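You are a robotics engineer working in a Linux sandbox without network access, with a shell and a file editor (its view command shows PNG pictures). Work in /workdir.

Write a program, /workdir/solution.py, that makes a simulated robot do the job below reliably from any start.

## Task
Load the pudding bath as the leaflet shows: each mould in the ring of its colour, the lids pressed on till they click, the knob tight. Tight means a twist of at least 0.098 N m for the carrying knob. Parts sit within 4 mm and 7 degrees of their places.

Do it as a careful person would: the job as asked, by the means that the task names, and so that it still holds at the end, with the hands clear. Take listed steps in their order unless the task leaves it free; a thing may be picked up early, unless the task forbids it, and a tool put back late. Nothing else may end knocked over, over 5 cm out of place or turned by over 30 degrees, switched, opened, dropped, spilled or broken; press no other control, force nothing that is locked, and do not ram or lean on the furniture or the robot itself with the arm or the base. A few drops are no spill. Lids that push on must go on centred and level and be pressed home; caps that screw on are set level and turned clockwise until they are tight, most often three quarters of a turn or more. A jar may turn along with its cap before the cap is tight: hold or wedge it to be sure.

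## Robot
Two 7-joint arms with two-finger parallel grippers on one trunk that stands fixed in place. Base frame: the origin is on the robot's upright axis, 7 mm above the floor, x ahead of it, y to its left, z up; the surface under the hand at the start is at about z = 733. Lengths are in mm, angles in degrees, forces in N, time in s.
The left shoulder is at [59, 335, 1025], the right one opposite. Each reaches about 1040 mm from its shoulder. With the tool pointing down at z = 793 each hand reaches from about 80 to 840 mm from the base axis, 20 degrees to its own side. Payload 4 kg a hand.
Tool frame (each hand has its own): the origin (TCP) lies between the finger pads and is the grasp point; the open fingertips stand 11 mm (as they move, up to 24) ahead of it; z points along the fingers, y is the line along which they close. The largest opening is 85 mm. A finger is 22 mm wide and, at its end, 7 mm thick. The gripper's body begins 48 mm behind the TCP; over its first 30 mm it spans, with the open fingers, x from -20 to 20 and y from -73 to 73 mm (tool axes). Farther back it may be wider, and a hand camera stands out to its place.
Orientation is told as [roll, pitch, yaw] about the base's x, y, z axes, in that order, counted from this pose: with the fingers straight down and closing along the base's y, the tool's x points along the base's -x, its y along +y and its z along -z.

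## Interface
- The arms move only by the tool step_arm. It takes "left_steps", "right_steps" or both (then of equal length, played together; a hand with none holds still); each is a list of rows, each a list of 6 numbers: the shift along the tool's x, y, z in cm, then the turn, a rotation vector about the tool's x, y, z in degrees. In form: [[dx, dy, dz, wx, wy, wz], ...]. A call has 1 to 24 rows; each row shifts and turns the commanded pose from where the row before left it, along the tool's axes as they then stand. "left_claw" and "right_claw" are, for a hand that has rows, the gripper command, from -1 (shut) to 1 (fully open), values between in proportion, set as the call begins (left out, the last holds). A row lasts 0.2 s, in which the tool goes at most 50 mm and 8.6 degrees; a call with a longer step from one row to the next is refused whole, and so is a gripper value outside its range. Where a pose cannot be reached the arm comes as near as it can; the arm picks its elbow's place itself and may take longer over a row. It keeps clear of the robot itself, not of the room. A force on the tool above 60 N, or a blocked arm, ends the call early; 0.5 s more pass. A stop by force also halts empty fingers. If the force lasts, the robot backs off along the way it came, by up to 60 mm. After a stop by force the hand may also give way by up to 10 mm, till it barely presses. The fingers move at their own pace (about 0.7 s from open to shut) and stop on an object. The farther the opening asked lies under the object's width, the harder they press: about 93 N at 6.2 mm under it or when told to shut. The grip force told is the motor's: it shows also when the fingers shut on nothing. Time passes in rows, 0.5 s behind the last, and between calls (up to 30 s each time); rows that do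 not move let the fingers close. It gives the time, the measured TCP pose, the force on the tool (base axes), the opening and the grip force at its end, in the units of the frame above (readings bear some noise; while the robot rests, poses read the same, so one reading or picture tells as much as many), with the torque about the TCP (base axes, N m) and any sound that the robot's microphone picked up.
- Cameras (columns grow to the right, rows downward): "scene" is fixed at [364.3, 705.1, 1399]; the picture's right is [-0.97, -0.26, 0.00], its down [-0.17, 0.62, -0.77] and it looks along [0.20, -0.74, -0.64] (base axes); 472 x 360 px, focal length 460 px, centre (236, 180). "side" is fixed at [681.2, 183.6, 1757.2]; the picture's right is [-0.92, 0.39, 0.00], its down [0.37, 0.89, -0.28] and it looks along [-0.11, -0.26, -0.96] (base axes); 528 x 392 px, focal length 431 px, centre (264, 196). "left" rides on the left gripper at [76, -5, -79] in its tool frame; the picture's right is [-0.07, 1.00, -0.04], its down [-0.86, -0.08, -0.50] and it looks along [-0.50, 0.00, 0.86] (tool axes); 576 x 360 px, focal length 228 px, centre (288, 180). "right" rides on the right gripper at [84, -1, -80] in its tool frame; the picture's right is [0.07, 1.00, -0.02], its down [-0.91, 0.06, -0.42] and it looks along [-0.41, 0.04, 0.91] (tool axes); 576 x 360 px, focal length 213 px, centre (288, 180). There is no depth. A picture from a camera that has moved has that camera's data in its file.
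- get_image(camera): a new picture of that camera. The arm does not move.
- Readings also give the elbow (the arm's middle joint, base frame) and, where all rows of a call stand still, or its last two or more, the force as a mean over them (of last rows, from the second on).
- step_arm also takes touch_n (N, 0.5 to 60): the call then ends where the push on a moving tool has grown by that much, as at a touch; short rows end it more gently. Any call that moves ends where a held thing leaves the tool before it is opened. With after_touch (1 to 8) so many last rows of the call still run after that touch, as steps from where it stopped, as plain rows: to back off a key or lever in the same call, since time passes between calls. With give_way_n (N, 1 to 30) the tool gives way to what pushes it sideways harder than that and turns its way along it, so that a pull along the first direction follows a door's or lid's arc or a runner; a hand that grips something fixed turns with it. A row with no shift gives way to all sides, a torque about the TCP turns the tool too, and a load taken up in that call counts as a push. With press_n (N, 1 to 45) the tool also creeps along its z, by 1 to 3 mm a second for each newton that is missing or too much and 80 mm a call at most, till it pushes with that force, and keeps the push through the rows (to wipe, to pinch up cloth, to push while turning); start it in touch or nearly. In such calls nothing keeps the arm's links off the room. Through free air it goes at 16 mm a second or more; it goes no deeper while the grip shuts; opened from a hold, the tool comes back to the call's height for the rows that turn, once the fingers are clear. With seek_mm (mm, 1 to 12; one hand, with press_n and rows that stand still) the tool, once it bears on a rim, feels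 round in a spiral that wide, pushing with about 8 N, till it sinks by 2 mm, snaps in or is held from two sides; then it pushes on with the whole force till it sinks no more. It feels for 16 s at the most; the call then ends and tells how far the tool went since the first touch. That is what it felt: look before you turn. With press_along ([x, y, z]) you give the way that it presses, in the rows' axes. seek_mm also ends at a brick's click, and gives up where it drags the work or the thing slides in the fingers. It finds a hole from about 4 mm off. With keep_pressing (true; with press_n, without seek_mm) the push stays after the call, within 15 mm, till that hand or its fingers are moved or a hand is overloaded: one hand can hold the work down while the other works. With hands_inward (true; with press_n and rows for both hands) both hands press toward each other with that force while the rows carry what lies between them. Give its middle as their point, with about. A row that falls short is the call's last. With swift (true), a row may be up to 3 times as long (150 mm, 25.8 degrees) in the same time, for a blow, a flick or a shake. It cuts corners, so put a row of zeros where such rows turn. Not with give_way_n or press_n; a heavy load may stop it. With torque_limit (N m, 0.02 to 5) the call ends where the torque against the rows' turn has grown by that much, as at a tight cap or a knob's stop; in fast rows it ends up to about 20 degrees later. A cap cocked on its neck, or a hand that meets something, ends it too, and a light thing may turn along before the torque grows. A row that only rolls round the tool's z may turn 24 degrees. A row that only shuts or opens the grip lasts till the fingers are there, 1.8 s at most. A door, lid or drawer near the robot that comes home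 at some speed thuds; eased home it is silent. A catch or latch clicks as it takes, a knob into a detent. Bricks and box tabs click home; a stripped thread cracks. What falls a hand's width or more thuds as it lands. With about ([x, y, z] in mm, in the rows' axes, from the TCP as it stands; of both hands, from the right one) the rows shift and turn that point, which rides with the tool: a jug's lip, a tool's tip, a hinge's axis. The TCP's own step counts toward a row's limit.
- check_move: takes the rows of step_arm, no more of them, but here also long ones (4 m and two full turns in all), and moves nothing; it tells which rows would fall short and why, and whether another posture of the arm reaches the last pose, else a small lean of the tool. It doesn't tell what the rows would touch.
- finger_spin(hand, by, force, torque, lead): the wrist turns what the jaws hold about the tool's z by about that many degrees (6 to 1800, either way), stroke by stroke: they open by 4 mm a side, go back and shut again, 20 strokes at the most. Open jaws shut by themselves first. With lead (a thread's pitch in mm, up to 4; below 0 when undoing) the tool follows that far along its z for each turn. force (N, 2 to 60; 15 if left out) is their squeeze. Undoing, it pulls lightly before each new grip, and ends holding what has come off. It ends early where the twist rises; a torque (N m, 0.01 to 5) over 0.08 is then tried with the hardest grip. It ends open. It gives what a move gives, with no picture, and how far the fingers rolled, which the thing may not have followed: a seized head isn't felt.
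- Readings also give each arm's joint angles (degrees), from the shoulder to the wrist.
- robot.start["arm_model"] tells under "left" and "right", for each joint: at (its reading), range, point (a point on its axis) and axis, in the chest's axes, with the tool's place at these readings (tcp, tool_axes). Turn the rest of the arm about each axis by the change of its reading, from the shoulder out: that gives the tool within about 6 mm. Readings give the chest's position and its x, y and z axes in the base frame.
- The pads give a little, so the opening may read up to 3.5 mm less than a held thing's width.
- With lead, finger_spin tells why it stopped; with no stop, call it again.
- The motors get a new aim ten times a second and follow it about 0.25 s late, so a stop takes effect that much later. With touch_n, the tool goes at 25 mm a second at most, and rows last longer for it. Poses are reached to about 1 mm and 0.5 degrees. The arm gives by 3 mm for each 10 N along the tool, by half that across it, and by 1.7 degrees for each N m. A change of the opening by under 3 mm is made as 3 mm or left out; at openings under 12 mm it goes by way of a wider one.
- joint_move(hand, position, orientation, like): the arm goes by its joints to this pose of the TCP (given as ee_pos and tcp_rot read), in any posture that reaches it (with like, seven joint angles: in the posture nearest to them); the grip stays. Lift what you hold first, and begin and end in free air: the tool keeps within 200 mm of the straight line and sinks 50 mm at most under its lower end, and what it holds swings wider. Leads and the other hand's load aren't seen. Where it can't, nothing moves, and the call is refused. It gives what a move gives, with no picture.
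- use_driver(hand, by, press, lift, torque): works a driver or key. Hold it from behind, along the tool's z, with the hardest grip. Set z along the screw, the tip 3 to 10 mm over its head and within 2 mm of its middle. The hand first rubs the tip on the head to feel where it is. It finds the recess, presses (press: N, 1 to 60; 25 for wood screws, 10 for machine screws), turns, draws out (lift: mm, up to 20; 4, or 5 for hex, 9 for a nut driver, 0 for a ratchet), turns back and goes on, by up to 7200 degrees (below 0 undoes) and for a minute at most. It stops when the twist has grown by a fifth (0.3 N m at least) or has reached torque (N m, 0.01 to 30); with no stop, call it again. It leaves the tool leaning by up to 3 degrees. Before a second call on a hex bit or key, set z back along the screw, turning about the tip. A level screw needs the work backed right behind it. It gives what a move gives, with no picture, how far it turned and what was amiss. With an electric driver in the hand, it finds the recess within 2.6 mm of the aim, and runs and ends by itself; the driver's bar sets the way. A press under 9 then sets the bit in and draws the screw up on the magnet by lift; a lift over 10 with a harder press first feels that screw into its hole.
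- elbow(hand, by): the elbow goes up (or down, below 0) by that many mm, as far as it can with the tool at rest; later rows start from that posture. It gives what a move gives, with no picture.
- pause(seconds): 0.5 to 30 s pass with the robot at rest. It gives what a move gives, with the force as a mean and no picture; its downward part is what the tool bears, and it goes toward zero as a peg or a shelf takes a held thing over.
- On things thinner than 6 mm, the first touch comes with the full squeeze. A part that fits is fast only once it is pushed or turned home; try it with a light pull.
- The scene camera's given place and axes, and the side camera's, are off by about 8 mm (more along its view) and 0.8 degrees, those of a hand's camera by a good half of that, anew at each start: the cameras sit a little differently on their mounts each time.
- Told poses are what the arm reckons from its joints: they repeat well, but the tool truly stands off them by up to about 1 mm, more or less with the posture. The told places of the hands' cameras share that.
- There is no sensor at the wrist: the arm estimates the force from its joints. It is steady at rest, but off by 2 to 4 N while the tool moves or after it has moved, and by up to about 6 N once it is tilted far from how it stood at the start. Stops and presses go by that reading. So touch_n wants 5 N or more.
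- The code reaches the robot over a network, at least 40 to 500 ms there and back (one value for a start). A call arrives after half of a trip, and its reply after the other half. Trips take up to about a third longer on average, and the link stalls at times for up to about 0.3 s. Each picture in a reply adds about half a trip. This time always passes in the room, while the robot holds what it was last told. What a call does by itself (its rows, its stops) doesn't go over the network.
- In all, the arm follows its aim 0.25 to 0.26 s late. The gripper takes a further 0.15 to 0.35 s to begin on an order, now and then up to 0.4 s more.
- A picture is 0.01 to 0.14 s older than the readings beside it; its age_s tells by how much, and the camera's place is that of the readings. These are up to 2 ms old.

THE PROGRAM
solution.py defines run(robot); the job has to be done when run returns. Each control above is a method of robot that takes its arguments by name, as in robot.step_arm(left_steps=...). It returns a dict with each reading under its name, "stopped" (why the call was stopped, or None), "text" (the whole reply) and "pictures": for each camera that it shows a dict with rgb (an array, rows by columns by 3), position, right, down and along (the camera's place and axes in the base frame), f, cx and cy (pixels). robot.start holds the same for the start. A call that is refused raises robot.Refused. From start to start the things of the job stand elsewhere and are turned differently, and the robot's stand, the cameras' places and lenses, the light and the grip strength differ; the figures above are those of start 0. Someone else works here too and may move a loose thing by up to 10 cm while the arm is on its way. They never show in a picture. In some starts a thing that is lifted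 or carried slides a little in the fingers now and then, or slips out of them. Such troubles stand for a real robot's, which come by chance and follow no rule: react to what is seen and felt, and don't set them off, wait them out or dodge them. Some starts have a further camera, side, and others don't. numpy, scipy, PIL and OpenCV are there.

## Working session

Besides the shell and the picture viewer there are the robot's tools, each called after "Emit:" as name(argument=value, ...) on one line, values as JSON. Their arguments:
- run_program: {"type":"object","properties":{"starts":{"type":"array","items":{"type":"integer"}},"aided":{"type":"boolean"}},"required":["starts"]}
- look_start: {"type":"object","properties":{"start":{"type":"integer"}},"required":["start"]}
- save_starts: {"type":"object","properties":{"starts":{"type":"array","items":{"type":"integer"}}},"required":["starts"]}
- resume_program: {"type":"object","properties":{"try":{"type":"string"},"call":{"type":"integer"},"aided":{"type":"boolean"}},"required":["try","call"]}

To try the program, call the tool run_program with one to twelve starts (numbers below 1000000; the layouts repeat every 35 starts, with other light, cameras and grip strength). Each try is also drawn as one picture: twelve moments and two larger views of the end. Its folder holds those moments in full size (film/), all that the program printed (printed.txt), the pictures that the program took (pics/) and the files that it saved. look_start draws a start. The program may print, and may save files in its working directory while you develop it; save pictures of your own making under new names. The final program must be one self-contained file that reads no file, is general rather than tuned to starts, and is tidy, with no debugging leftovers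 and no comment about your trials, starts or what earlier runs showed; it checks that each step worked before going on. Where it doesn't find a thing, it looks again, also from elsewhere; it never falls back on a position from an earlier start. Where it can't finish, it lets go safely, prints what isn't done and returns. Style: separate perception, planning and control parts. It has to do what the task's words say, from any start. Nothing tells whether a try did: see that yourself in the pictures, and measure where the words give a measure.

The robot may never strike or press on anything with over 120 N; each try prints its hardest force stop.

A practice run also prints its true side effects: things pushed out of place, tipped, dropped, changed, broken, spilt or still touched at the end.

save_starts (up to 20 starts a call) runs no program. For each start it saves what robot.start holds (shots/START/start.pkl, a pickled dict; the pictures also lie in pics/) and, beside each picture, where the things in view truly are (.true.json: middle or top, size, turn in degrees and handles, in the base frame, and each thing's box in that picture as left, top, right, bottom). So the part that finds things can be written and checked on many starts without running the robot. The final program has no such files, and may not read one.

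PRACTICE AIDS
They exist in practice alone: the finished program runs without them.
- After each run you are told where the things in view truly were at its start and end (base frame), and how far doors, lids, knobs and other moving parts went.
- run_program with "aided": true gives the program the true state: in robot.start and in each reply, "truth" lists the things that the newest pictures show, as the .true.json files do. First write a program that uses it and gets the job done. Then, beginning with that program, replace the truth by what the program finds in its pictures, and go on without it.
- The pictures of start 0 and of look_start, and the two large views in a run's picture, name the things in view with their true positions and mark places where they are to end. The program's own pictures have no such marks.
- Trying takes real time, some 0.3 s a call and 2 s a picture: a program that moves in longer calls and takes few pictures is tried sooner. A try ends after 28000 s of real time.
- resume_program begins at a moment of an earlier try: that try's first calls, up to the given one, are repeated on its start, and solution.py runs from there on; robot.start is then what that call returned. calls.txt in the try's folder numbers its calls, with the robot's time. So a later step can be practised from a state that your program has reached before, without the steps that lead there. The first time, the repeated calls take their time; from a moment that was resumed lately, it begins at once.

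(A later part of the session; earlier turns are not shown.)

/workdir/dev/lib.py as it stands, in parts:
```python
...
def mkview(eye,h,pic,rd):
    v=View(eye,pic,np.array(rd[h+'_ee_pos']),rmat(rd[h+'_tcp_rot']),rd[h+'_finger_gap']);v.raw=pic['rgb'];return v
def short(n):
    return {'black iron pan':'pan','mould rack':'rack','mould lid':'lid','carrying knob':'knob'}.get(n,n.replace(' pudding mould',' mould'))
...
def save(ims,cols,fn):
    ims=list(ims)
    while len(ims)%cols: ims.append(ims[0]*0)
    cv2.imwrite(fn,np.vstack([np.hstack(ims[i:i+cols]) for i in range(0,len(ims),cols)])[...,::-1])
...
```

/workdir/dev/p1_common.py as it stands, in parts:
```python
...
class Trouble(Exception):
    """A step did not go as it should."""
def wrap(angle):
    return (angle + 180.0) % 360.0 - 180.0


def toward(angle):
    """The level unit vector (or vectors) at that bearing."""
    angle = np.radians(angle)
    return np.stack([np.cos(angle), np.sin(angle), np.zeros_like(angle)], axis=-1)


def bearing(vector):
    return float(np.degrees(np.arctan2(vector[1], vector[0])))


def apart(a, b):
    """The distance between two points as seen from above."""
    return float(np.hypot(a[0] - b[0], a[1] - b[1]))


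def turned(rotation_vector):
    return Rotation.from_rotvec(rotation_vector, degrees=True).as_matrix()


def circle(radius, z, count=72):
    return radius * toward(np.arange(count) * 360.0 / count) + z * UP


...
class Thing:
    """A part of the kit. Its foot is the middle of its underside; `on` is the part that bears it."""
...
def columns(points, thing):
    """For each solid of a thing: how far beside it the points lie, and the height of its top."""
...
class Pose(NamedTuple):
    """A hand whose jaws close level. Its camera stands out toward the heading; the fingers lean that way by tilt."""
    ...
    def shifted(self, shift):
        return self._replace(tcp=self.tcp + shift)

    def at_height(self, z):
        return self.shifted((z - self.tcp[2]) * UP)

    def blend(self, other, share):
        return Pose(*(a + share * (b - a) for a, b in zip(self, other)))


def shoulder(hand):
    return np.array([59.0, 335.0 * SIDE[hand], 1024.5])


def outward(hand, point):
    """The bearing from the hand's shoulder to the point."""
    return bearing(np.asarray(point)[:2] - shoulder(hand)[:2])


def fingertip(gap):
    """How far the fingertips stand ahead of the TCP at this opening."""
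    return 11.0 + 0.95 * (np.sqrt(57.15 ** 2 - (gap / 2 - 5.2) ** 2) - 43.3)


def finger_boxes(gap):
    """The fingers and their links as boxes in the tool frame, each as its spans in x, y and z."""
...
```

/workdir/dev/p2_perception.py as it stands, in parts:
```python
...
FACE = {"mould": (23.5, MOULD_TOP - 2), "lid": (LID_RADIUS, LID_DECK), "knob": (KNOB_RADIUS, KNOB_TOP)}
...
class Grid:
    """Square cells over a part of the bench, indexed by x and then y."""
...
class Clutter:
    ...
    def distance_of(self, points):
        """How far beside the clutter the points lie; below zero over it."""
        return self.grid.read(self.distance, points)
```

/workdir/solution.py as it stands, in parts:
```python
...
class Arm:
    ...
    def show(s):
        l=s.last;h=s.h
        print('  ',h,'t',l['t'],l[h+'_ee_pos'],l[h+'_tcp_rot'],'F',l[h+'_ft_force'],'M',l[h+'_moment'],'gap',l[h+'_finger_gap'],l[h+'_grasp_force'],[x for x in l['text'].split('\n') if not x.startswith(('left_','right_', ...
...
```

```bash
cd /workdir && cat >> dev/p2_perception.py <<'E'
class Scene:
    """Where the things are, as last seen."""

    def __init__(self):
        self.table = USUAL_TABLE
        self.pan = self.rack = self.clutter = None
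        self.parts = []

    @property
    def scale(self):
        return self.rack.scale

    def things(self, *but):
        return [thing for thing in (self.pan, self.rack, *self.parts) if thing is not None and thing not in but]

    def named(self, name, on=None):
        """The parts of that name that `on` bears; by default those on the table."""
        return [part for part in self.parts if part.name == name and part.on is on]


E
cat > dev/p3_planning.py <<'E'
# ======================================================================================
# Planning
# ======================================================================================

WRIST_BEHIND, ARM_REACH = 309.5, 722.0
HEADINGS = np.arange(-130.0, 131.0, 10.0)  # what the wrist allows, counted from straight away from the shoulder
TILTS = (0.0, 5.0, 10.0, 15.0, 20.0, 24.0, 28.0)
CAMERA = np.array([80.0, 0.0, -80.0])  # in the tool frame
BODY_BOXES = [((-42, 42), (-42, 42), (-130, -66)), ((42, 102), (-22, 22), (-125, -62)), ((-62, -42), (-22, 22), (-130, -78))]
CLUTTER_HEIGHT = 100.0
PASSING = 12.0  # the room left beside and over things in passing
NARROW = 14.0  # the opening of an idle hand


class Hold(NamedTuple):
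    """How a kind of part is held, in nominal measures over its foot."""
    width: float
    height: float  # where the tool's axis crosses the part's
    lowest: float  # how far down the fingers reach
    squeeze: float  # how far under the width the jaws are driven
    margin: float  # how much wider the jaws are as they come down


HOLDS = {
    "rack": Hold(2 * POST_RADIUS, 60.0, 43.0, 8.0, 22.0),
    "mould": Hold(2 * MOULD_RADIUS - 0.5, MOULD_TOP - 2, MOULD_TOP - 16, 3.0, 16.0),
    "lid": Hold(2 * STEM_RADIUS, 19.5, LID_DECK + 2.5, 8.0, 18.0),
    "knob": Hold(2 * KNOB_RADIUS + 1, 19.0, KNOB_COLLAR, 6.0, 16.0),
}


class Transfer(NamedTuple):
    hand: str
    tilt: float
    pick_heading: float
    place_heading: float
    cost: float


def width_of(thing):
    return HOLDS[thing.kind].width * thing.scale


def pose_on(point, lowest, gap, heading, tilt):
    """The pose whose axis runs through the point and whose fingers reach down to the height `lowest`."""
    pose, lean = Pose(point, heading, tilt), np.radians(tilt)
    beyond = (point[2] - lowest - 11.0 * np.sin(lean)) / np.cos(lean)
    return pose.shifted(pose.axes[:, 2] * (beyond - fingertip(gap)))


def grasp_pose(thing, heading, tilt):
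    hold = HOLDS[thing.kind]
    return pose_on(thing.at(hold.height * UP), thing.at(hold.lowest * UP)[2], width_of(thing), heading, tilt)


def poke_pose(point, heading, tilt):
    """The pose in which the shut fingers touch the point: with their flat ends or, tilted, with their lower edge."""
    pose = Pose(point, heading, tilt)
    return pose.shifted(-pose.axes @ [-10.5 if tilt else 0.0, 0.0, fingertip(0.0)])


def reaches(hand, *poses):
    return all(np.linalg.norm(pose.tcp - WRIST_BEHIND * pose.axes[:, 2] - shoulder(hand)) < ARM_REACH for pose in poses)


def drawn_in(hand, pose):
    """The pose, brought toward the shoulder until the arm reaches it."""
    while not reaches(hand, pose):
        pose = pose.shifted(-4.0 * toward(outward(hand, pose.tcp)))
    return pose


def hand_points(gap):
    """Points on the hand and its camera, in the tool frame."""
    def spread(low, high):
        return np.linspace(low, high, int(abs(high - low) / 9) + 2)

    return np.concatenate([np.stack(np.meshgrid(spread(*x), spread(*y), z), axis=-1).reshape(-1, 3)
                           for x, y, z in finger_boxes(gap) + BODY_BOXES])


def underside(thing):
    """Points that cover a thing's outline at the height of its foot."""
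    if thing.kind == "rack":
        length, width, _ = BOXES["rack"][0]
        return thing.at([(x, y, 0) for x in np.linspace(-length, length, 25) for y in np.linspace(-width, width, 5)])
    radius = FACE[thing.kind][0] + 2.5
    return thing.at(np.concatenate([circle(radius, 0.0, 16), circle(radius / 2, 0.0, 6)]))


def clearance(points, things):
    """The least distance from the points (the last axis but one) to any of the things."""
    least = np.full(points.shape[:-2], 100.0)
    for thing in things:
        for beside, top in columns(points, thing):
            over = points[..., 2] - top
            distance = np.where((beside > 0) & (over > 0), np.hypot(beside, over), np.maximum(beside, over))
            least = np.minimum(least, distance.min(axis=-1))
    return least


def pose_costs(scene, hand, poses, gap, things, lift):
    """What speaks against each pose: nearness to things and clutter, a wound wrist. Infinite if it cannot be taken."""
    costs = np.full(len(poses), np.inf)
    able = [i for i, pose in enumerate(poses) if reaches(hand, pose, pose.shifted(lift * UP))]
    if able:
        shape = hand_points(gap)
        points = np.stack([poses[i].tcp + shape @ poses[i].axes.T for i in able])
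        room = clearance(points, [thing for thing in things if apart(thing.foot, poses[0].tcp) < 300])
        over_clutter = np.maximum(10 - scene.clutter.distance_of(points).min(axis=1), 0)
        wound = np.array([abs(poses[i].heading - outward(hand, poses[i].tcp)) for i in able])
        costs[able] = np.where((room > 1.5) & (wound < 140),
                               (np.maximum(13 - room, 0) / 4) ** 2 + over_clutter / 15 + wound / 200, np.inf)
    return costs


def plan_transfer(scene, thing, goal):
    """The best way for one hand to take the thing and set it down as `goal` stands; None if there is none."""
    plans, others = [], scene.things(thing, thing.on, goal.on if thing.kind != "mould" else None)
    for hand, tilt in itertools.product(SIDE, TILTS):
        picks = outward(hand, thing.foot) + HEADINGS
        pick_costs = pose_costs(scene, hand, [grasp_pose(thing, heading, tilt) for heading in picks],
                                width_of(thing) + HOLDS[thing.kind].margin, others, scene.table + 105 - thing.foot[2])
        if not np.isfinite(pick_costs).any():
            continue
        turn = wrap(goal.yaw - thing.yaw)
        keeps_turn = thing.kind == "rack"
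        for places in (picks + turn, picks + turn - 360 * np.sign(turn)) if keeps_turn else (outward(hand, goal.foot) + HEADINGS,):
            place_costs = pose_costs(scene, hand, [grasp_pose(goal, heading, tilt) for heading in places],
                                     width_of(thing) + 10, others, 60.0)
            costs = pick_costs[:, None] + place_costs + np.abs(picks[:, None] - places) / 300 + tilt / 7
            if keeps_turn:
                costs[~np.eye(len(picks), dtype=bool)] = np.inf
            i, j = np.unravel_index(costs.argmin(), costs.shape)
            stretch = (apart(shoulder(hand), thing.foot) + apart(shoulder(hand), goal.foot)) / 400
            plans.append(Transfer(hand, tilt, picks[i], places[j], costs[i, j] + stretch))
    return min((plan for plan in plans if np.isfinite(plan.cost)), key=lambda plan: plan.cost, default=None)


def plan_reach(scene, thing, pose_for, gap):
    """The best hand and pose, out of pose_for(heading, tilt), for working on a thing where it stands."""
    options = []
    for hand, tilt in itertools.product(SIDE, TILTS):
        poses = [pose_for(heading, tilt) for heading in outward(hand, thing.foot) + HEADINGS]
        costs = pose_costs(scene, hand, poses, gap, scene.things(thing, thing.on), 20.0)
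        options.append((costs.min() + tilt / 4 + apart(shoulder(hand), thing.foot) / 400, hand, poses[costs.argmin()]))
    cost, hand, pose = min(options, key=lambda option: option[0])
    if not np.isfinite(cost):
        raise Trouble(f"no hand can get at the {thing.name}")
    return hand, pose


def plan_strokes(knob):
    """The hand and tilt that turn the knob best, and the headings between which a stroke runs."""
    hand = min(SIDE, key=lambda hand: apart(shoulder(hand), knob.foot))
    middle = outward(hand, knob.foot)

    def half_stroke(tilt):
        return max(itertools.takewhile(lambda swing: reaches(hand, grasp_pose(knob, middle + swing, tilt)),
                                       HEADINGS[HEADINGS >= 0]), default=0.0)

    tilt = max(TILTS, key=lambda tilt: half_stroke(tilt) - 2 * tilt)
    if half_stroke(tilt) < 20:
        raise Trouble("no hand can turn the knob")
    return hand, tilt, middle + half_stroke(tilt), middle - half_stroke(tilt)


def free_spots(scene, thing):
    """Free places on the table for a round thing, those nearest to it first."""
    spots = Grid(((380, -300), (640, 130)), 20.0).points.reshape(-1, 3) + scene.table * UP
    spots = spots[(clearance(spots[:, None], scene.things(thing)) > 55) & (scene.clutter.distance_of(spots) > 60)]
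    return [replace(thing, foot=spot, axes=np.eye(3), on=None) for spot in sorted(spots, key=lambda spot: apart(spot, thing.foot))]


def passing_height(scene, way, points, load=None):
    """The lowest TCP height at which points that ride with the tool pass over everything along the way."""
    poses = [a.blend(b, share).at_height(0.0) for a, b in zip(way, way[1:])
             for share in np.linspace(0, 1, int(max(apart(a.tcp, b.tcp) / 12, abs(a.heading - b.heading) / 6)) + 2)]
    swept = np.concatenate([pose.tcp + points @ pose.axes.T for pose in poses])
    ground = np.full(len(swept), scene.table + 1.3 * CLUTTER_HEIGHT)
    if scene.clutter:
        ground = scene.table + CLUTTER_HEIGHT * (scene.clutter.distance_of(swept) < PASSING)
    for thing in scene.things(load):
        for beside, top in columns(swept, thing):
            ground = np.where(beside < PASSING, np.maximum(ground, top), ground)
    return float((ground - swept[:, 2]).max() + PASSING)


def route(scene, hand, start, goal, gap, load=None):
    """Poses that lead from start to goal over whatever lies between. A rack is turned only over its goal."""
    points, way = hand_points(gap), [start, goal]
    if load:
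        points = np.concatenate([points, (underside(load) - start.tcp) @ start.axes])
        if load.kind == "rack" and abs(goal.heading - start.heading) > 40:
            way.insert(1, goal._replace(heading=start.heading))
    height = passing_height(scene, way, points, load)
    if not load:
        height = max(height, scene.table + 110)
    way = [pose.at_height(max(height, pose.tcp[2])) for pose in way]
    return [drawn_in(hand, a.blend(b, share)) for a, b in zip(way, way[1:]) for share in np.linspace(0, 1, 9)] + [goal]


def viewpoint(hand, target, heading, tilt, height, beyond):
    """The pose that holds the camera `height` over the target and `beyond` past it, or the nearest in reach."""
    pose = Pose(target + height * UP + beyond * toward(heading), heading, tilt)
    return drawn_in(hand, pose.shifted(-pose.axes @ CAMERA))


def close_viewpoint(scene, hand, target, heading, tilt, gap, hanging=0.0):
    """A low viewpoint nearly straight over the target, with room for a load that hangs so far under the fingers."""
    pose = viewpoint(hand, target, heading, tilt, 175.0, 30.0 - tilt)
    under = circle(LID_RADIUS + 5, fingertip(gap) + hanging, 16)
    height = passing_height(scene, [pose, pose], np.concatenate([hand_points(gap), under]))
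    return drawn_in(hand, pose.at_height(max(pose.tcp[2], height)))


def survey_viewpoints(hand, table, round_number):
    """High viewpoints over this hand's half of the bench; they differ from round to round."""
    places = [((480, 190), (700, 230), (700, 40)), ((420, 60), (560, 350), (740, 380), (600, 130))][round_number % 2]
    return [viewpoint(hand, np.array([x, y * SIDE[hand] - 30.0, table]), 0.0, 26.0, 340.0, 0.0) for x, y in places]


def calibration_viewpoints(hand, rack, heading):
    """Viewpoints from all round the rack, beginning at the end that is nearer to the present heading."""
    middle = outward(hand, rack.foot)
    stations = [(-130, 0, 215, 70), (-65, 14, 230, 30), (0, 26, 290, -10), (65, 14, 230, 30), (130, 0, 215, 70)]
    poses = [viewpoint(hand, rack.at(PLATE_TOP * UP), middle + swing, *rest) for swing, *rest in stations]
    return poses if heading < middle else poses[::-1]


def rest_pose(hand, table):
    return Pose(np.array([400.0, 400.0 * SIDE[hand], table + 250.0]), 0.0, 0.0)


E
cat > dev/p4_control.py <<'E'
# ======================================================================================
# Control
# ======================================================================================

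STILL = [0.0] * 6
ROW_SHIFT, ROW_TURN, CALL_ROWS = 42.0, 8.0, 24


class Link:
    """The robot's calls; keeps the newest readings and all the sounds heard."""

    def __init__(self, robot):
        self.robot, self.readings, self.sounds = robot, dict(robot.start), []

    def call(self, name, **arguments):
        reply = getattr(self.robot, name)(**arguments)
        self.readings.update(reply)
        self.sounds += [line for line in reply["text"].splitlines() if line.startswith("heard")]
        return reply

    def clicks(self):
        return sum("snap" in sound or "click" in sound for sound in self.sounds)


class Arm:
    """One arm with its gripper."""

    def __init__(self, link, hand):
        self.link, self.hand = link, hand

    def _reading(self, name):
        return np.array(self.link.readings[f"{self.hand}_{name}"], float)

    @property
    def tcp(self):
        return self._reading("ee_pos")

    @property
    def axes(self):
        return Rotation.from_euler("xyz", self._reading("tcp_rot"), degrees=True).as_matrix() @ np.diag([-1.0, 1.0, -1.0])

    @property
    def pose(self):
        """The present pose; the last joint tells how far round the heading is wound."""
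        camera_side = self.axes[:, 0]
        wound = outward(self.hand, self.tcp) - SIDE[self.hand] * self._reading("joint angles")[6]
        return Pose(self.tcp, wound + wrap(bearing(camera_side) - wound), float(np.degrees(np.arcsin(camera_side[2]))))

    @property
    def gap(self):
        return float(np.clip(self._reading("finger_gap"), 0.0, 85.0))

    @property
    def force(self):
        return self._reading("ft_force")

    @property
    def twist(self):
        """The torque on the tool about the upright axis; it grows against a clockwise turn."""
        return float(self._reading("moment")[2])

    def grips(self, width):
        """Whether the fingers press on something about that wide."""
        return self._reading("grasp_force") > 3.0 and -4.5 < self.gap - width < 3.0

    def picture(self):
        return self.link.call("get_image", camera=self.hand)["pictures"][self.hand]

    def _send(self, rows, gap=None, **options):
        """Plays the rows. Returns whether they were cut short."""
        if gap is not None:
            options[f"{self.hand}_claw"] = float(np.clip(gap / 42.5 - 1, -1, 1))
        for part in np.array_split(np.array(rows, float), -(-len(rows) // CALL_ROWS)):
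            if self.link.call("step_arm", **{f"{self.hand}_steps": part.tolist()}, **options)["stopped"]:
                return True
        return False

    def follow(self, poses, gap=None, pace=1.0, **options):
        """Goes through the poses, easing in and out. Returns whether it was stopped on the way."""
        way = [self.pose, *poses]
        spans = [max(np.linalg.norm(b.tcp - a.tcp) / ROW_SHIFT, np.hypot(b.heading - a.heading, b.tilt - a.tilt) / ROW_TURN)
                 for a, b in zip(way, way[1:])]
        marks = np.cumsum([0.0, *spans]) / pace + 1e-6 * np.arange(len(way))
        speeds = [1.0] if marks[-1] < 0.3 else [0.5, *[1.0] * int(marks[-1]), 0.5]
        tcp, axes, rows = self.tcp, self.axes, []
        for place in np.interp(np.cumsum(speeds) / sum(speeds) * marks[-1], marks, np.arange(len(way))):
            leg = min(int(place), len(way) - 2)
            pose = way[leg].blend(way[leg + 1], place - leg)
            turn = Rotation.from_matrix(axes.T @ pose.axes).as_rotvec(degrees=True)
            turn *= min(1.0, 8.5 / (np.linalg.norm(turn) + 1e-9))
            rows.append([*(pose.tcp - tcp) @ axes / 10, *turn])
            tcp, axes = pose.tcp, axes @ turned(turn)
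        return self._send(rows + [STILL], gap, **options)

    def trim(self, pose, within=0.4):
        """Takes out what a move through free air has left of its error."""
        for _ in range(3):
            if apart(self.tcp, pose.tcp) < within and abs(self.tcp[2] - pose.tcp[2]) < 2 * within:
                return
            self.follow([pose])

    def shift(self, shift, turn=0.0):
        """One short step from the commanded pose, along the base's axes and about the upright one."""
        return self._send([[*np.asarray(shift) @ self.axes / 10, *turn * UP @ self.axes], STILL, STILL])

    def set_gap(self, gap):
        self._send([STILL], gap)

    def feel_to(self, pose, touch=6.0):
        """Goes slowly toward the pose. Returns whether it met something."""
        return self.follow([pose], pace=0.07, touch_n=touch)

    def press(self, most, done):
        """Pushes straight down, harder step by step, until done() or the force `most`; then lets up."""
        rest, gone, home = self.force, np.zeros(3), False
        while not home and (self.force - rest)[2] < most and gone[2] > -most:
            home = done()
            sideways = (self.force - rest) * [1, 1, 0]
            step = np.clip(0.2 * sideways, -1.0, 1.0) - 3.0 * UP
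            gone += step
            if self.shift(step):
                return
        self.shift(-gone)

    def seek_hole(self):
        """Feels round with what the hand holds until it drops onto its seat."""
        self._send([STILL] * 12, press_n=6.0, seek_mm=3.0, press_along=(-UP @ self.axes).tolist())

    def swing(self, centre, angle, sink, **options):
        """Turns the tool about the upright line through centre, sinking as it goes. Returns whether it was stopped."""
        count = int(np.ceil(abs(angle) / ROW_TURN))
        lever = self.tcp - centre
        shift = turned(angle / count * UP) @ lever - lever - sink / count * UP
        return self._send([[*shift @ self.axes / 10, *angle / count * UP @ self.axes]] * count, **options)


E
cat > dev/dbg.py <<'E'

# ---------------------------------------------------------------- DEV ONLY
import pickle as _pk, traceback as _tb, time as _time
_log=open('log.txt','w'); _REC=[]; _ST={'truth':{}, 'tag':'', 'n':0, 't':0,'last':[]}
def LOG(*a):
    _log.write(' '.join(str(np.round(x,1).tolist()) if isinstance(x,np.ndarray) else (f'{x:.2f}' if isinstance(x,float) else str(x)) for x in a)+'\n');_log.flush()
def _short(n):
    return {'black iron pan':'pan','mould rack':'rack','mould lid':'lid','carrying knob':'knob'}.get(n,n.replace(' pudding mould',' mould'))
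def TRUE(th):
    c=[t for t in _ST['last'] if _short(t['name'])==th.name]
    return min(c,key=lambda t:apart(t['centre'],th.foot)) if c else None
def CMP(th):
    t=TRUE(th); s=f"{th.name} {np.round(th.foot,1).tolist()} yaw {th.yaw:.1f} lean {th.lean:.1f}"
    if t: s+=f" | err {np.round(th.foot-np.r_[t['centre'][:2],t['foot_top_z'][0]],1).tolist()} tyaw {t['yaw']:.0f} ttilt {t['tilt']}"
    return s
_call=Link.call
def _c(self,name,**a):
    r=_call(self,name,**a);_ST['n']+=1;_ST['t']=r.get('t',_ST['t'])
    extra=[x[:110] for x in r['text'].split('\n') if x and not x.startswith(('left_','right_','chest','t:')) and 'joints allow' not in x and 'pics/' not in x and '.png' not in x]
    if name=='get_image':
        h=a['camera'];p=r['pictures'][h];_ST['last']=r.get('truth') or []
        _REC.append(dict(n=_ST['n'],hand=h,pic={k:v for k,v in p.items() if k!='rgb'},png=cv2.imencode('.png',p['rgb'])[1],tag=_ST['tag'],truth=r.get('truth'),
            rd={k:v for k,v in self.readings.items() if k.startswith(('left_','right_'))}))
        LOG(f"   #{_ST['n']} pic {len(_REC)-1} {h}",[x for x in extra if 'heard' in x] or '')
    else:
        h='left' if 'left_steps' in a or a.get('hand')=='left' else 'right'
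        o={k:v for k,v in a.items() if 'steps' not in k and 'claw' not in k and k!='press_along'}
        P=Arm(self,h).pose
        LOG(f"   #{_ST['n']} t{r['t']:.0f} {h[0]} x{len(a.get(h+'_steps',[]))}",P.tcp,f"h{P.heading:.1f} t{P.tilt:.1f} F",r[h+'_ft_force'],'Mz',r[h+'_moment'][2],'gap',r[h+'_finger_gap'],r[h+'_grasp_force'],o or '',extra or '')
    return r
Link.call=_c
def _wrap(owner,name,show=None,tag=False):
    f=getattr(owner,name) if owner else globals()[name]
    def g(*a,**k):
        if tag:
            old=_ST['tag'];_ST['tag']=(old+'/' if old else '')+name+''.join(':'+(x.name if isinstance(x,Thing) else x) for x in a[1:] if isinstance(x,(Thing,str)))
            LOG('>>',_ST['tag'])
        try: r=f(*a,**k)
        except Trouble as e:
            if not getattr(e,'_l',0): LOG('!! TROUBLE',name,e);e._l=1
            raise
        finally:
            if tag:_ST['tag']=old
        if show: LOG('  =',name,show(r,*a))
        return r
    if owner: setattr(owner,name,g)
    else: globals()[name]=g
def _finish():
    _pk.dump(_REC,open('rec.pkl','wb'))
E
cat > dev/x_survey.py <<'E'
def run(robot):
  try:
    link=Link(robot);sc=Scene();arms={h:Arm(link,h) for h in SIDE};tr={}
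    def look(h,p,tag):
        a=arms[h];a.follow(route(sc,h,a.pose,p,NARROW),NARROW);_ST['tag']=tag;a.picture()
        for t in _ST['last']: tr[_short(t['name'])]=t
    for h in SIDE:
        o='left' if h=='right' else 'right';arms[o].follow([rest_pose(o,740)],NARROW)
        for p in survey_viewpoints(h,740,0): look(h,p,'survey')
    def th(n):
        t=tr[n];return Thing(n,np.r_[t['centre'][:2],t['foot_top_z'][0]],tr['pan']['size'][0]/354,turned(t['yaw']*UP))
    rack,pan=th('rack'),th('pan');sc.table=rack.foot[2]
    h=min(SIDE,key=lambda h:apart(shoulder(h),rack.foot))
    if h=='left': arms['right'].follow([rest_pose('right',740)])
    for p in calibration_viewpoints(h,rack,arms[h].pose.heading): look(h,p,'cal')
    look(h,viewpoint(h,pan.at(PAN_TOP*UP),(pan.yaw%180)-90,26.,240.,0.),'pan')
  finally:_finish()
E
cat dev/p[1-4]_*.py dev/dbg.py dev/x_survey.py > solution.py && python -c "
import solution" && rm -f log.txt
```

```text
(no output)
```

Emit:
run_program(starts=[1,3], aided=true)

```text
start 1: the program ran to its end; ended at 51 s after 28 calls; force stops 0; side effects: none; picture: runs/011_start1/film.png
truly, at the start (base frame, mm): black iron pan middle [650.0, -139.0, 753.0], turned -88.0 degrees; mould rack middle [769.0, -223.0, 780.0], turned -97.0 degrees; red pudding mould middle [547.0, -157.0, 758.0], turned -1.0 degrees; yellow pudding mould middle [753.0, 66.0, 758.0], turned 178.0 degrees; green pudding mould middle [478.0, -224.0, 758.0], turned -93.0 degrees; blue pudding mould middle [480.0, -402.0, 758.0], turned 151.0 degrees; mould lid middle [455.0, 85.0, 747.0], turned -6.0 degrees; mould lid middle [535.0, -288.0, 747.0], turned 176.0 degrees; mould lid middle [645.0, -369.0, 747.0], turned -97.0 degrees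; mould lid middle [840.0, -399.0, 747.0], turned 18.0 degrees; carrying knob middle [581.0, 99.0, 747.0], turned 101.0 degrees; lime pick middle [535.0, -468.0, 767.0], turned -98.0 degrees; lime pick middle [589.0, -476.0, 767.0], turned -98.0 degrees; tasting spoon middle [529.0, -518.0, 780.0], turned -99.0 degrees; lime pick middle [642.0, -484.0, 767.0], turned -98.0 degrees; tasting spoon middle [582.0, -526.0, 780.0], turned -99.0 degrees
truly, at the end (base frame, mm): black iron pan middle [650.0, -139.0, 753.0], turned -88.0 degrees; mould rack middle [769.0, -223.0, 780.0], turned -97.0 degrees; red pudding mould middle [547.0, -157.0, 758.0], turned -1.0 degrees; yellow pudding mould middle [753.0, 66.0, 758.0], turned 178.0 degrees; green pudding mould middle [478.0, -224.0, 758.0], turned -93.0 degrees; blue pudding mould middle [480.0, -402.0, 758.0], turned 151.0 degrees; mould lid middle [455.0, 85.0, 747.0], turned -6.0 degrees; mould lid middle [535.0, -288.0, 747.0], turned 176.0 degrees; mould lid middle [645.0, -369.0, 747.0], turned -97.0 degrees; mould lid middle [840.0, -399.0, 747.0], turned 18.0 degrees; carrying knob middle [581.0, 99.0, 747.0], turned 101.0 degrees; leaflet middle [922.0, -163.0, 858.0], turned -94.0 degrees; lime pick middle [589.0, -476.0, 767.0], turned -98.0 degrees; lime pick middle [535.0, -468.0, 767.0], turned -98.0 degrees; lime pick middle [642.0, -484.0, 767.0], turned -98.0 degrees; spoon caddy middle [586.0, -498.0, 744.0], turned -99.0 degrees

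start 3: the program ran to its end; ended at 53 s after 28 calls; force stops 0; side effects: none; picture: runs/011_start3/film.png
truly, at the start (base frame, mm): black iron pan middle [698.0, 3.0, 771.0], turned -90.0 degrees; mould rack middle [838.0, -49.0, 801.0], turned -79.0 degrees; red pudding mould middle [533.0, -187.0, 776.0], turned -176.0 degrees; yellow pudding mould middle [545.0, 78.0, 776.0], turned -77.0 degrees; green pudding mould middle [496.0, -105.0, 776.0], turned -21.0 degrees; blue pudding mould middle [553.0, 160.0, 776.0], turned 118.0 degrees; mould lid middle [782.0, 275.0, 763.0], turned -169.0 degrees; mould lid middle [641.0, 231.0, 763.0], turned 90.0 degrees; mould lid middle [601.0, -86.0, 763.0], turned -50.0 degrees; mould lid middle [748.0, -258.0, 763.0], turned -31.0 degrees; carrying knob middle [662.0, -289.0, 764.0], turned -116.0 degrees; lime pick middle [647.0, -376.0, 783.0], turned -80.0 degrees; lime pick middle [699.0, -368.0, 783.0], turned -80.0 degrees; tasting spoon middle [655.0, -428.0, 796.0], turned -80.0 degrees; tasting spoon middle [709.0, -419.0, 796.0], turned -80.0 degrees; lime pick middle [754.0, -358.0, 783.0], turned -80.0 degrees
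truly, at the end (base frame, mm): black iron pan middle [698.0, 3.0, 771.0], turned -90.0 degrees; mould rack middle [838.0, -49.0, 801.0], turned -79.0 degrees; red pudding mould middle [533.0, -187.0, 776.0], turned -176.0 degrees; yellow pudding mould middle [545.0, 78.0, 776.0], turned -77.0 degrees; green pudding mould middle [496.0, -105.0, 776.0], turned -21.0 degrees; blue pudding mould middle [553.0, 160.0, 776.0], turned 118.0 degrees; mould lid middle [782.0, 275.0, 763.0], turned -169.0 degrees; mould lid middle [641.0, 231.0, 763.0], turned 90.0 degrees; mould lid middle [601.0, -86.0, 763.0], turned -50.0 degrees; mould lid middle [748.0, -258.0, 763.0], turned -31.0 degrees; carrying knob middle [662.0, -289.0, 764.0], turned -116.0 degrees; leaflet middle [986.0, 39.0, 877.0], turned -83.0 degrees; lime pick middle [754.0, -358.0, 783.0], turned -80.0 degrees; lime pick middle [699.0, -368.0, 783.0], turned -80.0 degrees; lime pick middle [647.0, -376.0, 783.0], turned -80.0 degrees; spoon caddy middle [704.0, -391.0, 759.0], turned -80.0 degrees
```

```bash
cd /workdir && cut -c1-170 runs/011_start3/log.txt | grep -v pic && cat >> dev/lib.py <<'E'
def load(run):
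    R=pickle.load(open(glob.glob(f'/workdir/runs/{run}/rec.pkl')[0],'rb'))
    for r in R: r['pic']['rgb']=cv2.imdecode(r['png'],1)
    return R
def rv(r,eyes): return mkview(eyes[r['hand']],r['hand'],r['pic'],r['rd'])
def alltruth(R):
    d={}
    for r in R:
        for t in r['truth'] or []: d[(t['name'],tuple(t['centre']))]=t
    return list(d.values())
def tthing(t,sc):
    n=short(t['name']).split()
    return Thing(n[-1],np.r_[t['centre'][:2],t['foot_top_z'][0]],sc,turned(t['yaw']*UP),n[0] if len(n)>1 else '')
E
cat > dev/show.py <<'E'
from lib import *
# show.py scale cols run:idx,idx run:...
k=float(sys.argv[1]);ims=[]
for a in sys.argv[3:]:
    run,idx=a.split(':');R=load(run)
    for i in (eval(f'list(range({idx.replace("-",",")}))') if '-' in idx[1:] else map(int,idx.split(','))):
        im=cv2.resize(R[i]['pic']['rgb'],None,fx=k,fy=k,interpolation=cv2.INTER_AREA if k<1 else cv2.INTER_CUBIC);cv2.putText(im,f"{run} {i} {R[i]['tag'][-30:]}",(3,12),0,.4,(255,255,0));ims.append(im)
save(ims,int(sys.argv[2]),'/workdir/dev/a.png')
E
cd dev && python show.py .7 4 011_start3:0-12 011_start1:0-12
```

```text
   #1 t3 r x13 [437.6, -331.6, 1000.5] h82.2 t0.2 F [-1.2, 1.6, -0.1] Mz -0.20 gap 13.70 0.00  
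   #2 t6 r x12 [400.2, -400.0, 989.1] h0.0 t-0.2 F [-1.2, 2.6, -0.1] Mz -0.10 gap 13.70 0.10  
   #3 t10 l x13 [444.9, 136.2, 1016.0] h-82.0 t14.2 F [0.8, -1.5, -0.5] Mz 0.01 gap 13.70 0.00  
   #4 t13 l x12 [443.9, 160.2, 972.7] h-0.0 t25.8 F [-1.5, -2.1, -2.4] Mz 0.18 gap 13.70 0.10  
   #6 t16 l x8 [662.6, 199.5, 973.6] h0.1 t26.2 F [-1.4, -1.4, -1.3] Mz 0.21 gap 13.70 0.00  
   #8 t18 l x7 [662.7, 9.8, 973.8] h0.0 t26.2 F [0.7, -0.8, -2.8] Mz 0.26 gap 13.70 0.10  
   #10 t22 l x14 [401.5, 401.5, 989.9] h-0.1 t-0.1 F [1.2, -1.0, -1.6] Mz 0.08 gap 13.70 0.10  
   #11 t24 r x7 [442.9, -219.4, 973.0] h0.2 t26.2 F [-0.9, 1.5, -0.6] Mz -0.19 gap 13.70 0.00  
   #13 t27 r x8 [663.4, -261.6, 972.9] h-0.3 t25.9 F [-1.8, 1.2, 0.4] Mz 0.02 gap 13.70 0.00  
   #15 t30 r x7 [663.1, -69.9, 971.8] h-0.1 t26.0 F [-2.2, -0.3, -0.4] Mz 0.05 gap 13.70 0.00  
   #17 t34 r x17 [707.0, -90.4, 914.1] h-109.6 t0.0 F [-1.1, 0.4, 0.4] Mz -0.01 gap 13.70 0.10  
   #19 t38 r x11 [728.5, -65.2, 913.0] h-44.9 t13.9 F [-1.0, 0.9, 2.0] Mz -0.18 gap 13.70 0.00  
   #21 t41 r x11 [794.8, -64.8, 962.2] h20.1 t25.9 F [-1.9, -0.1, -2.3] Mz -0.28 gap 13.70 0.00  
   #23 t44 r x11 [744.1, -107.2, 911.8] h85.3 t14.0 F [-2.2, 0.9, 0.0] Mz -0.17 gap 13.70 0.00  
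   #25 t47 r x11 [711.3, -101.9, 913.3] h150.3 t0.1 F [-0.8, 1.3, 0.4] Mz -0.17 gap 13.70 0.20  
   #27 t53 r x22 [660.8, 2.5, 924.3] h0.1 t26.2 F [-1.6, 0.6, 0.3] Mz -0.18 gap 13.70 0.10  
```

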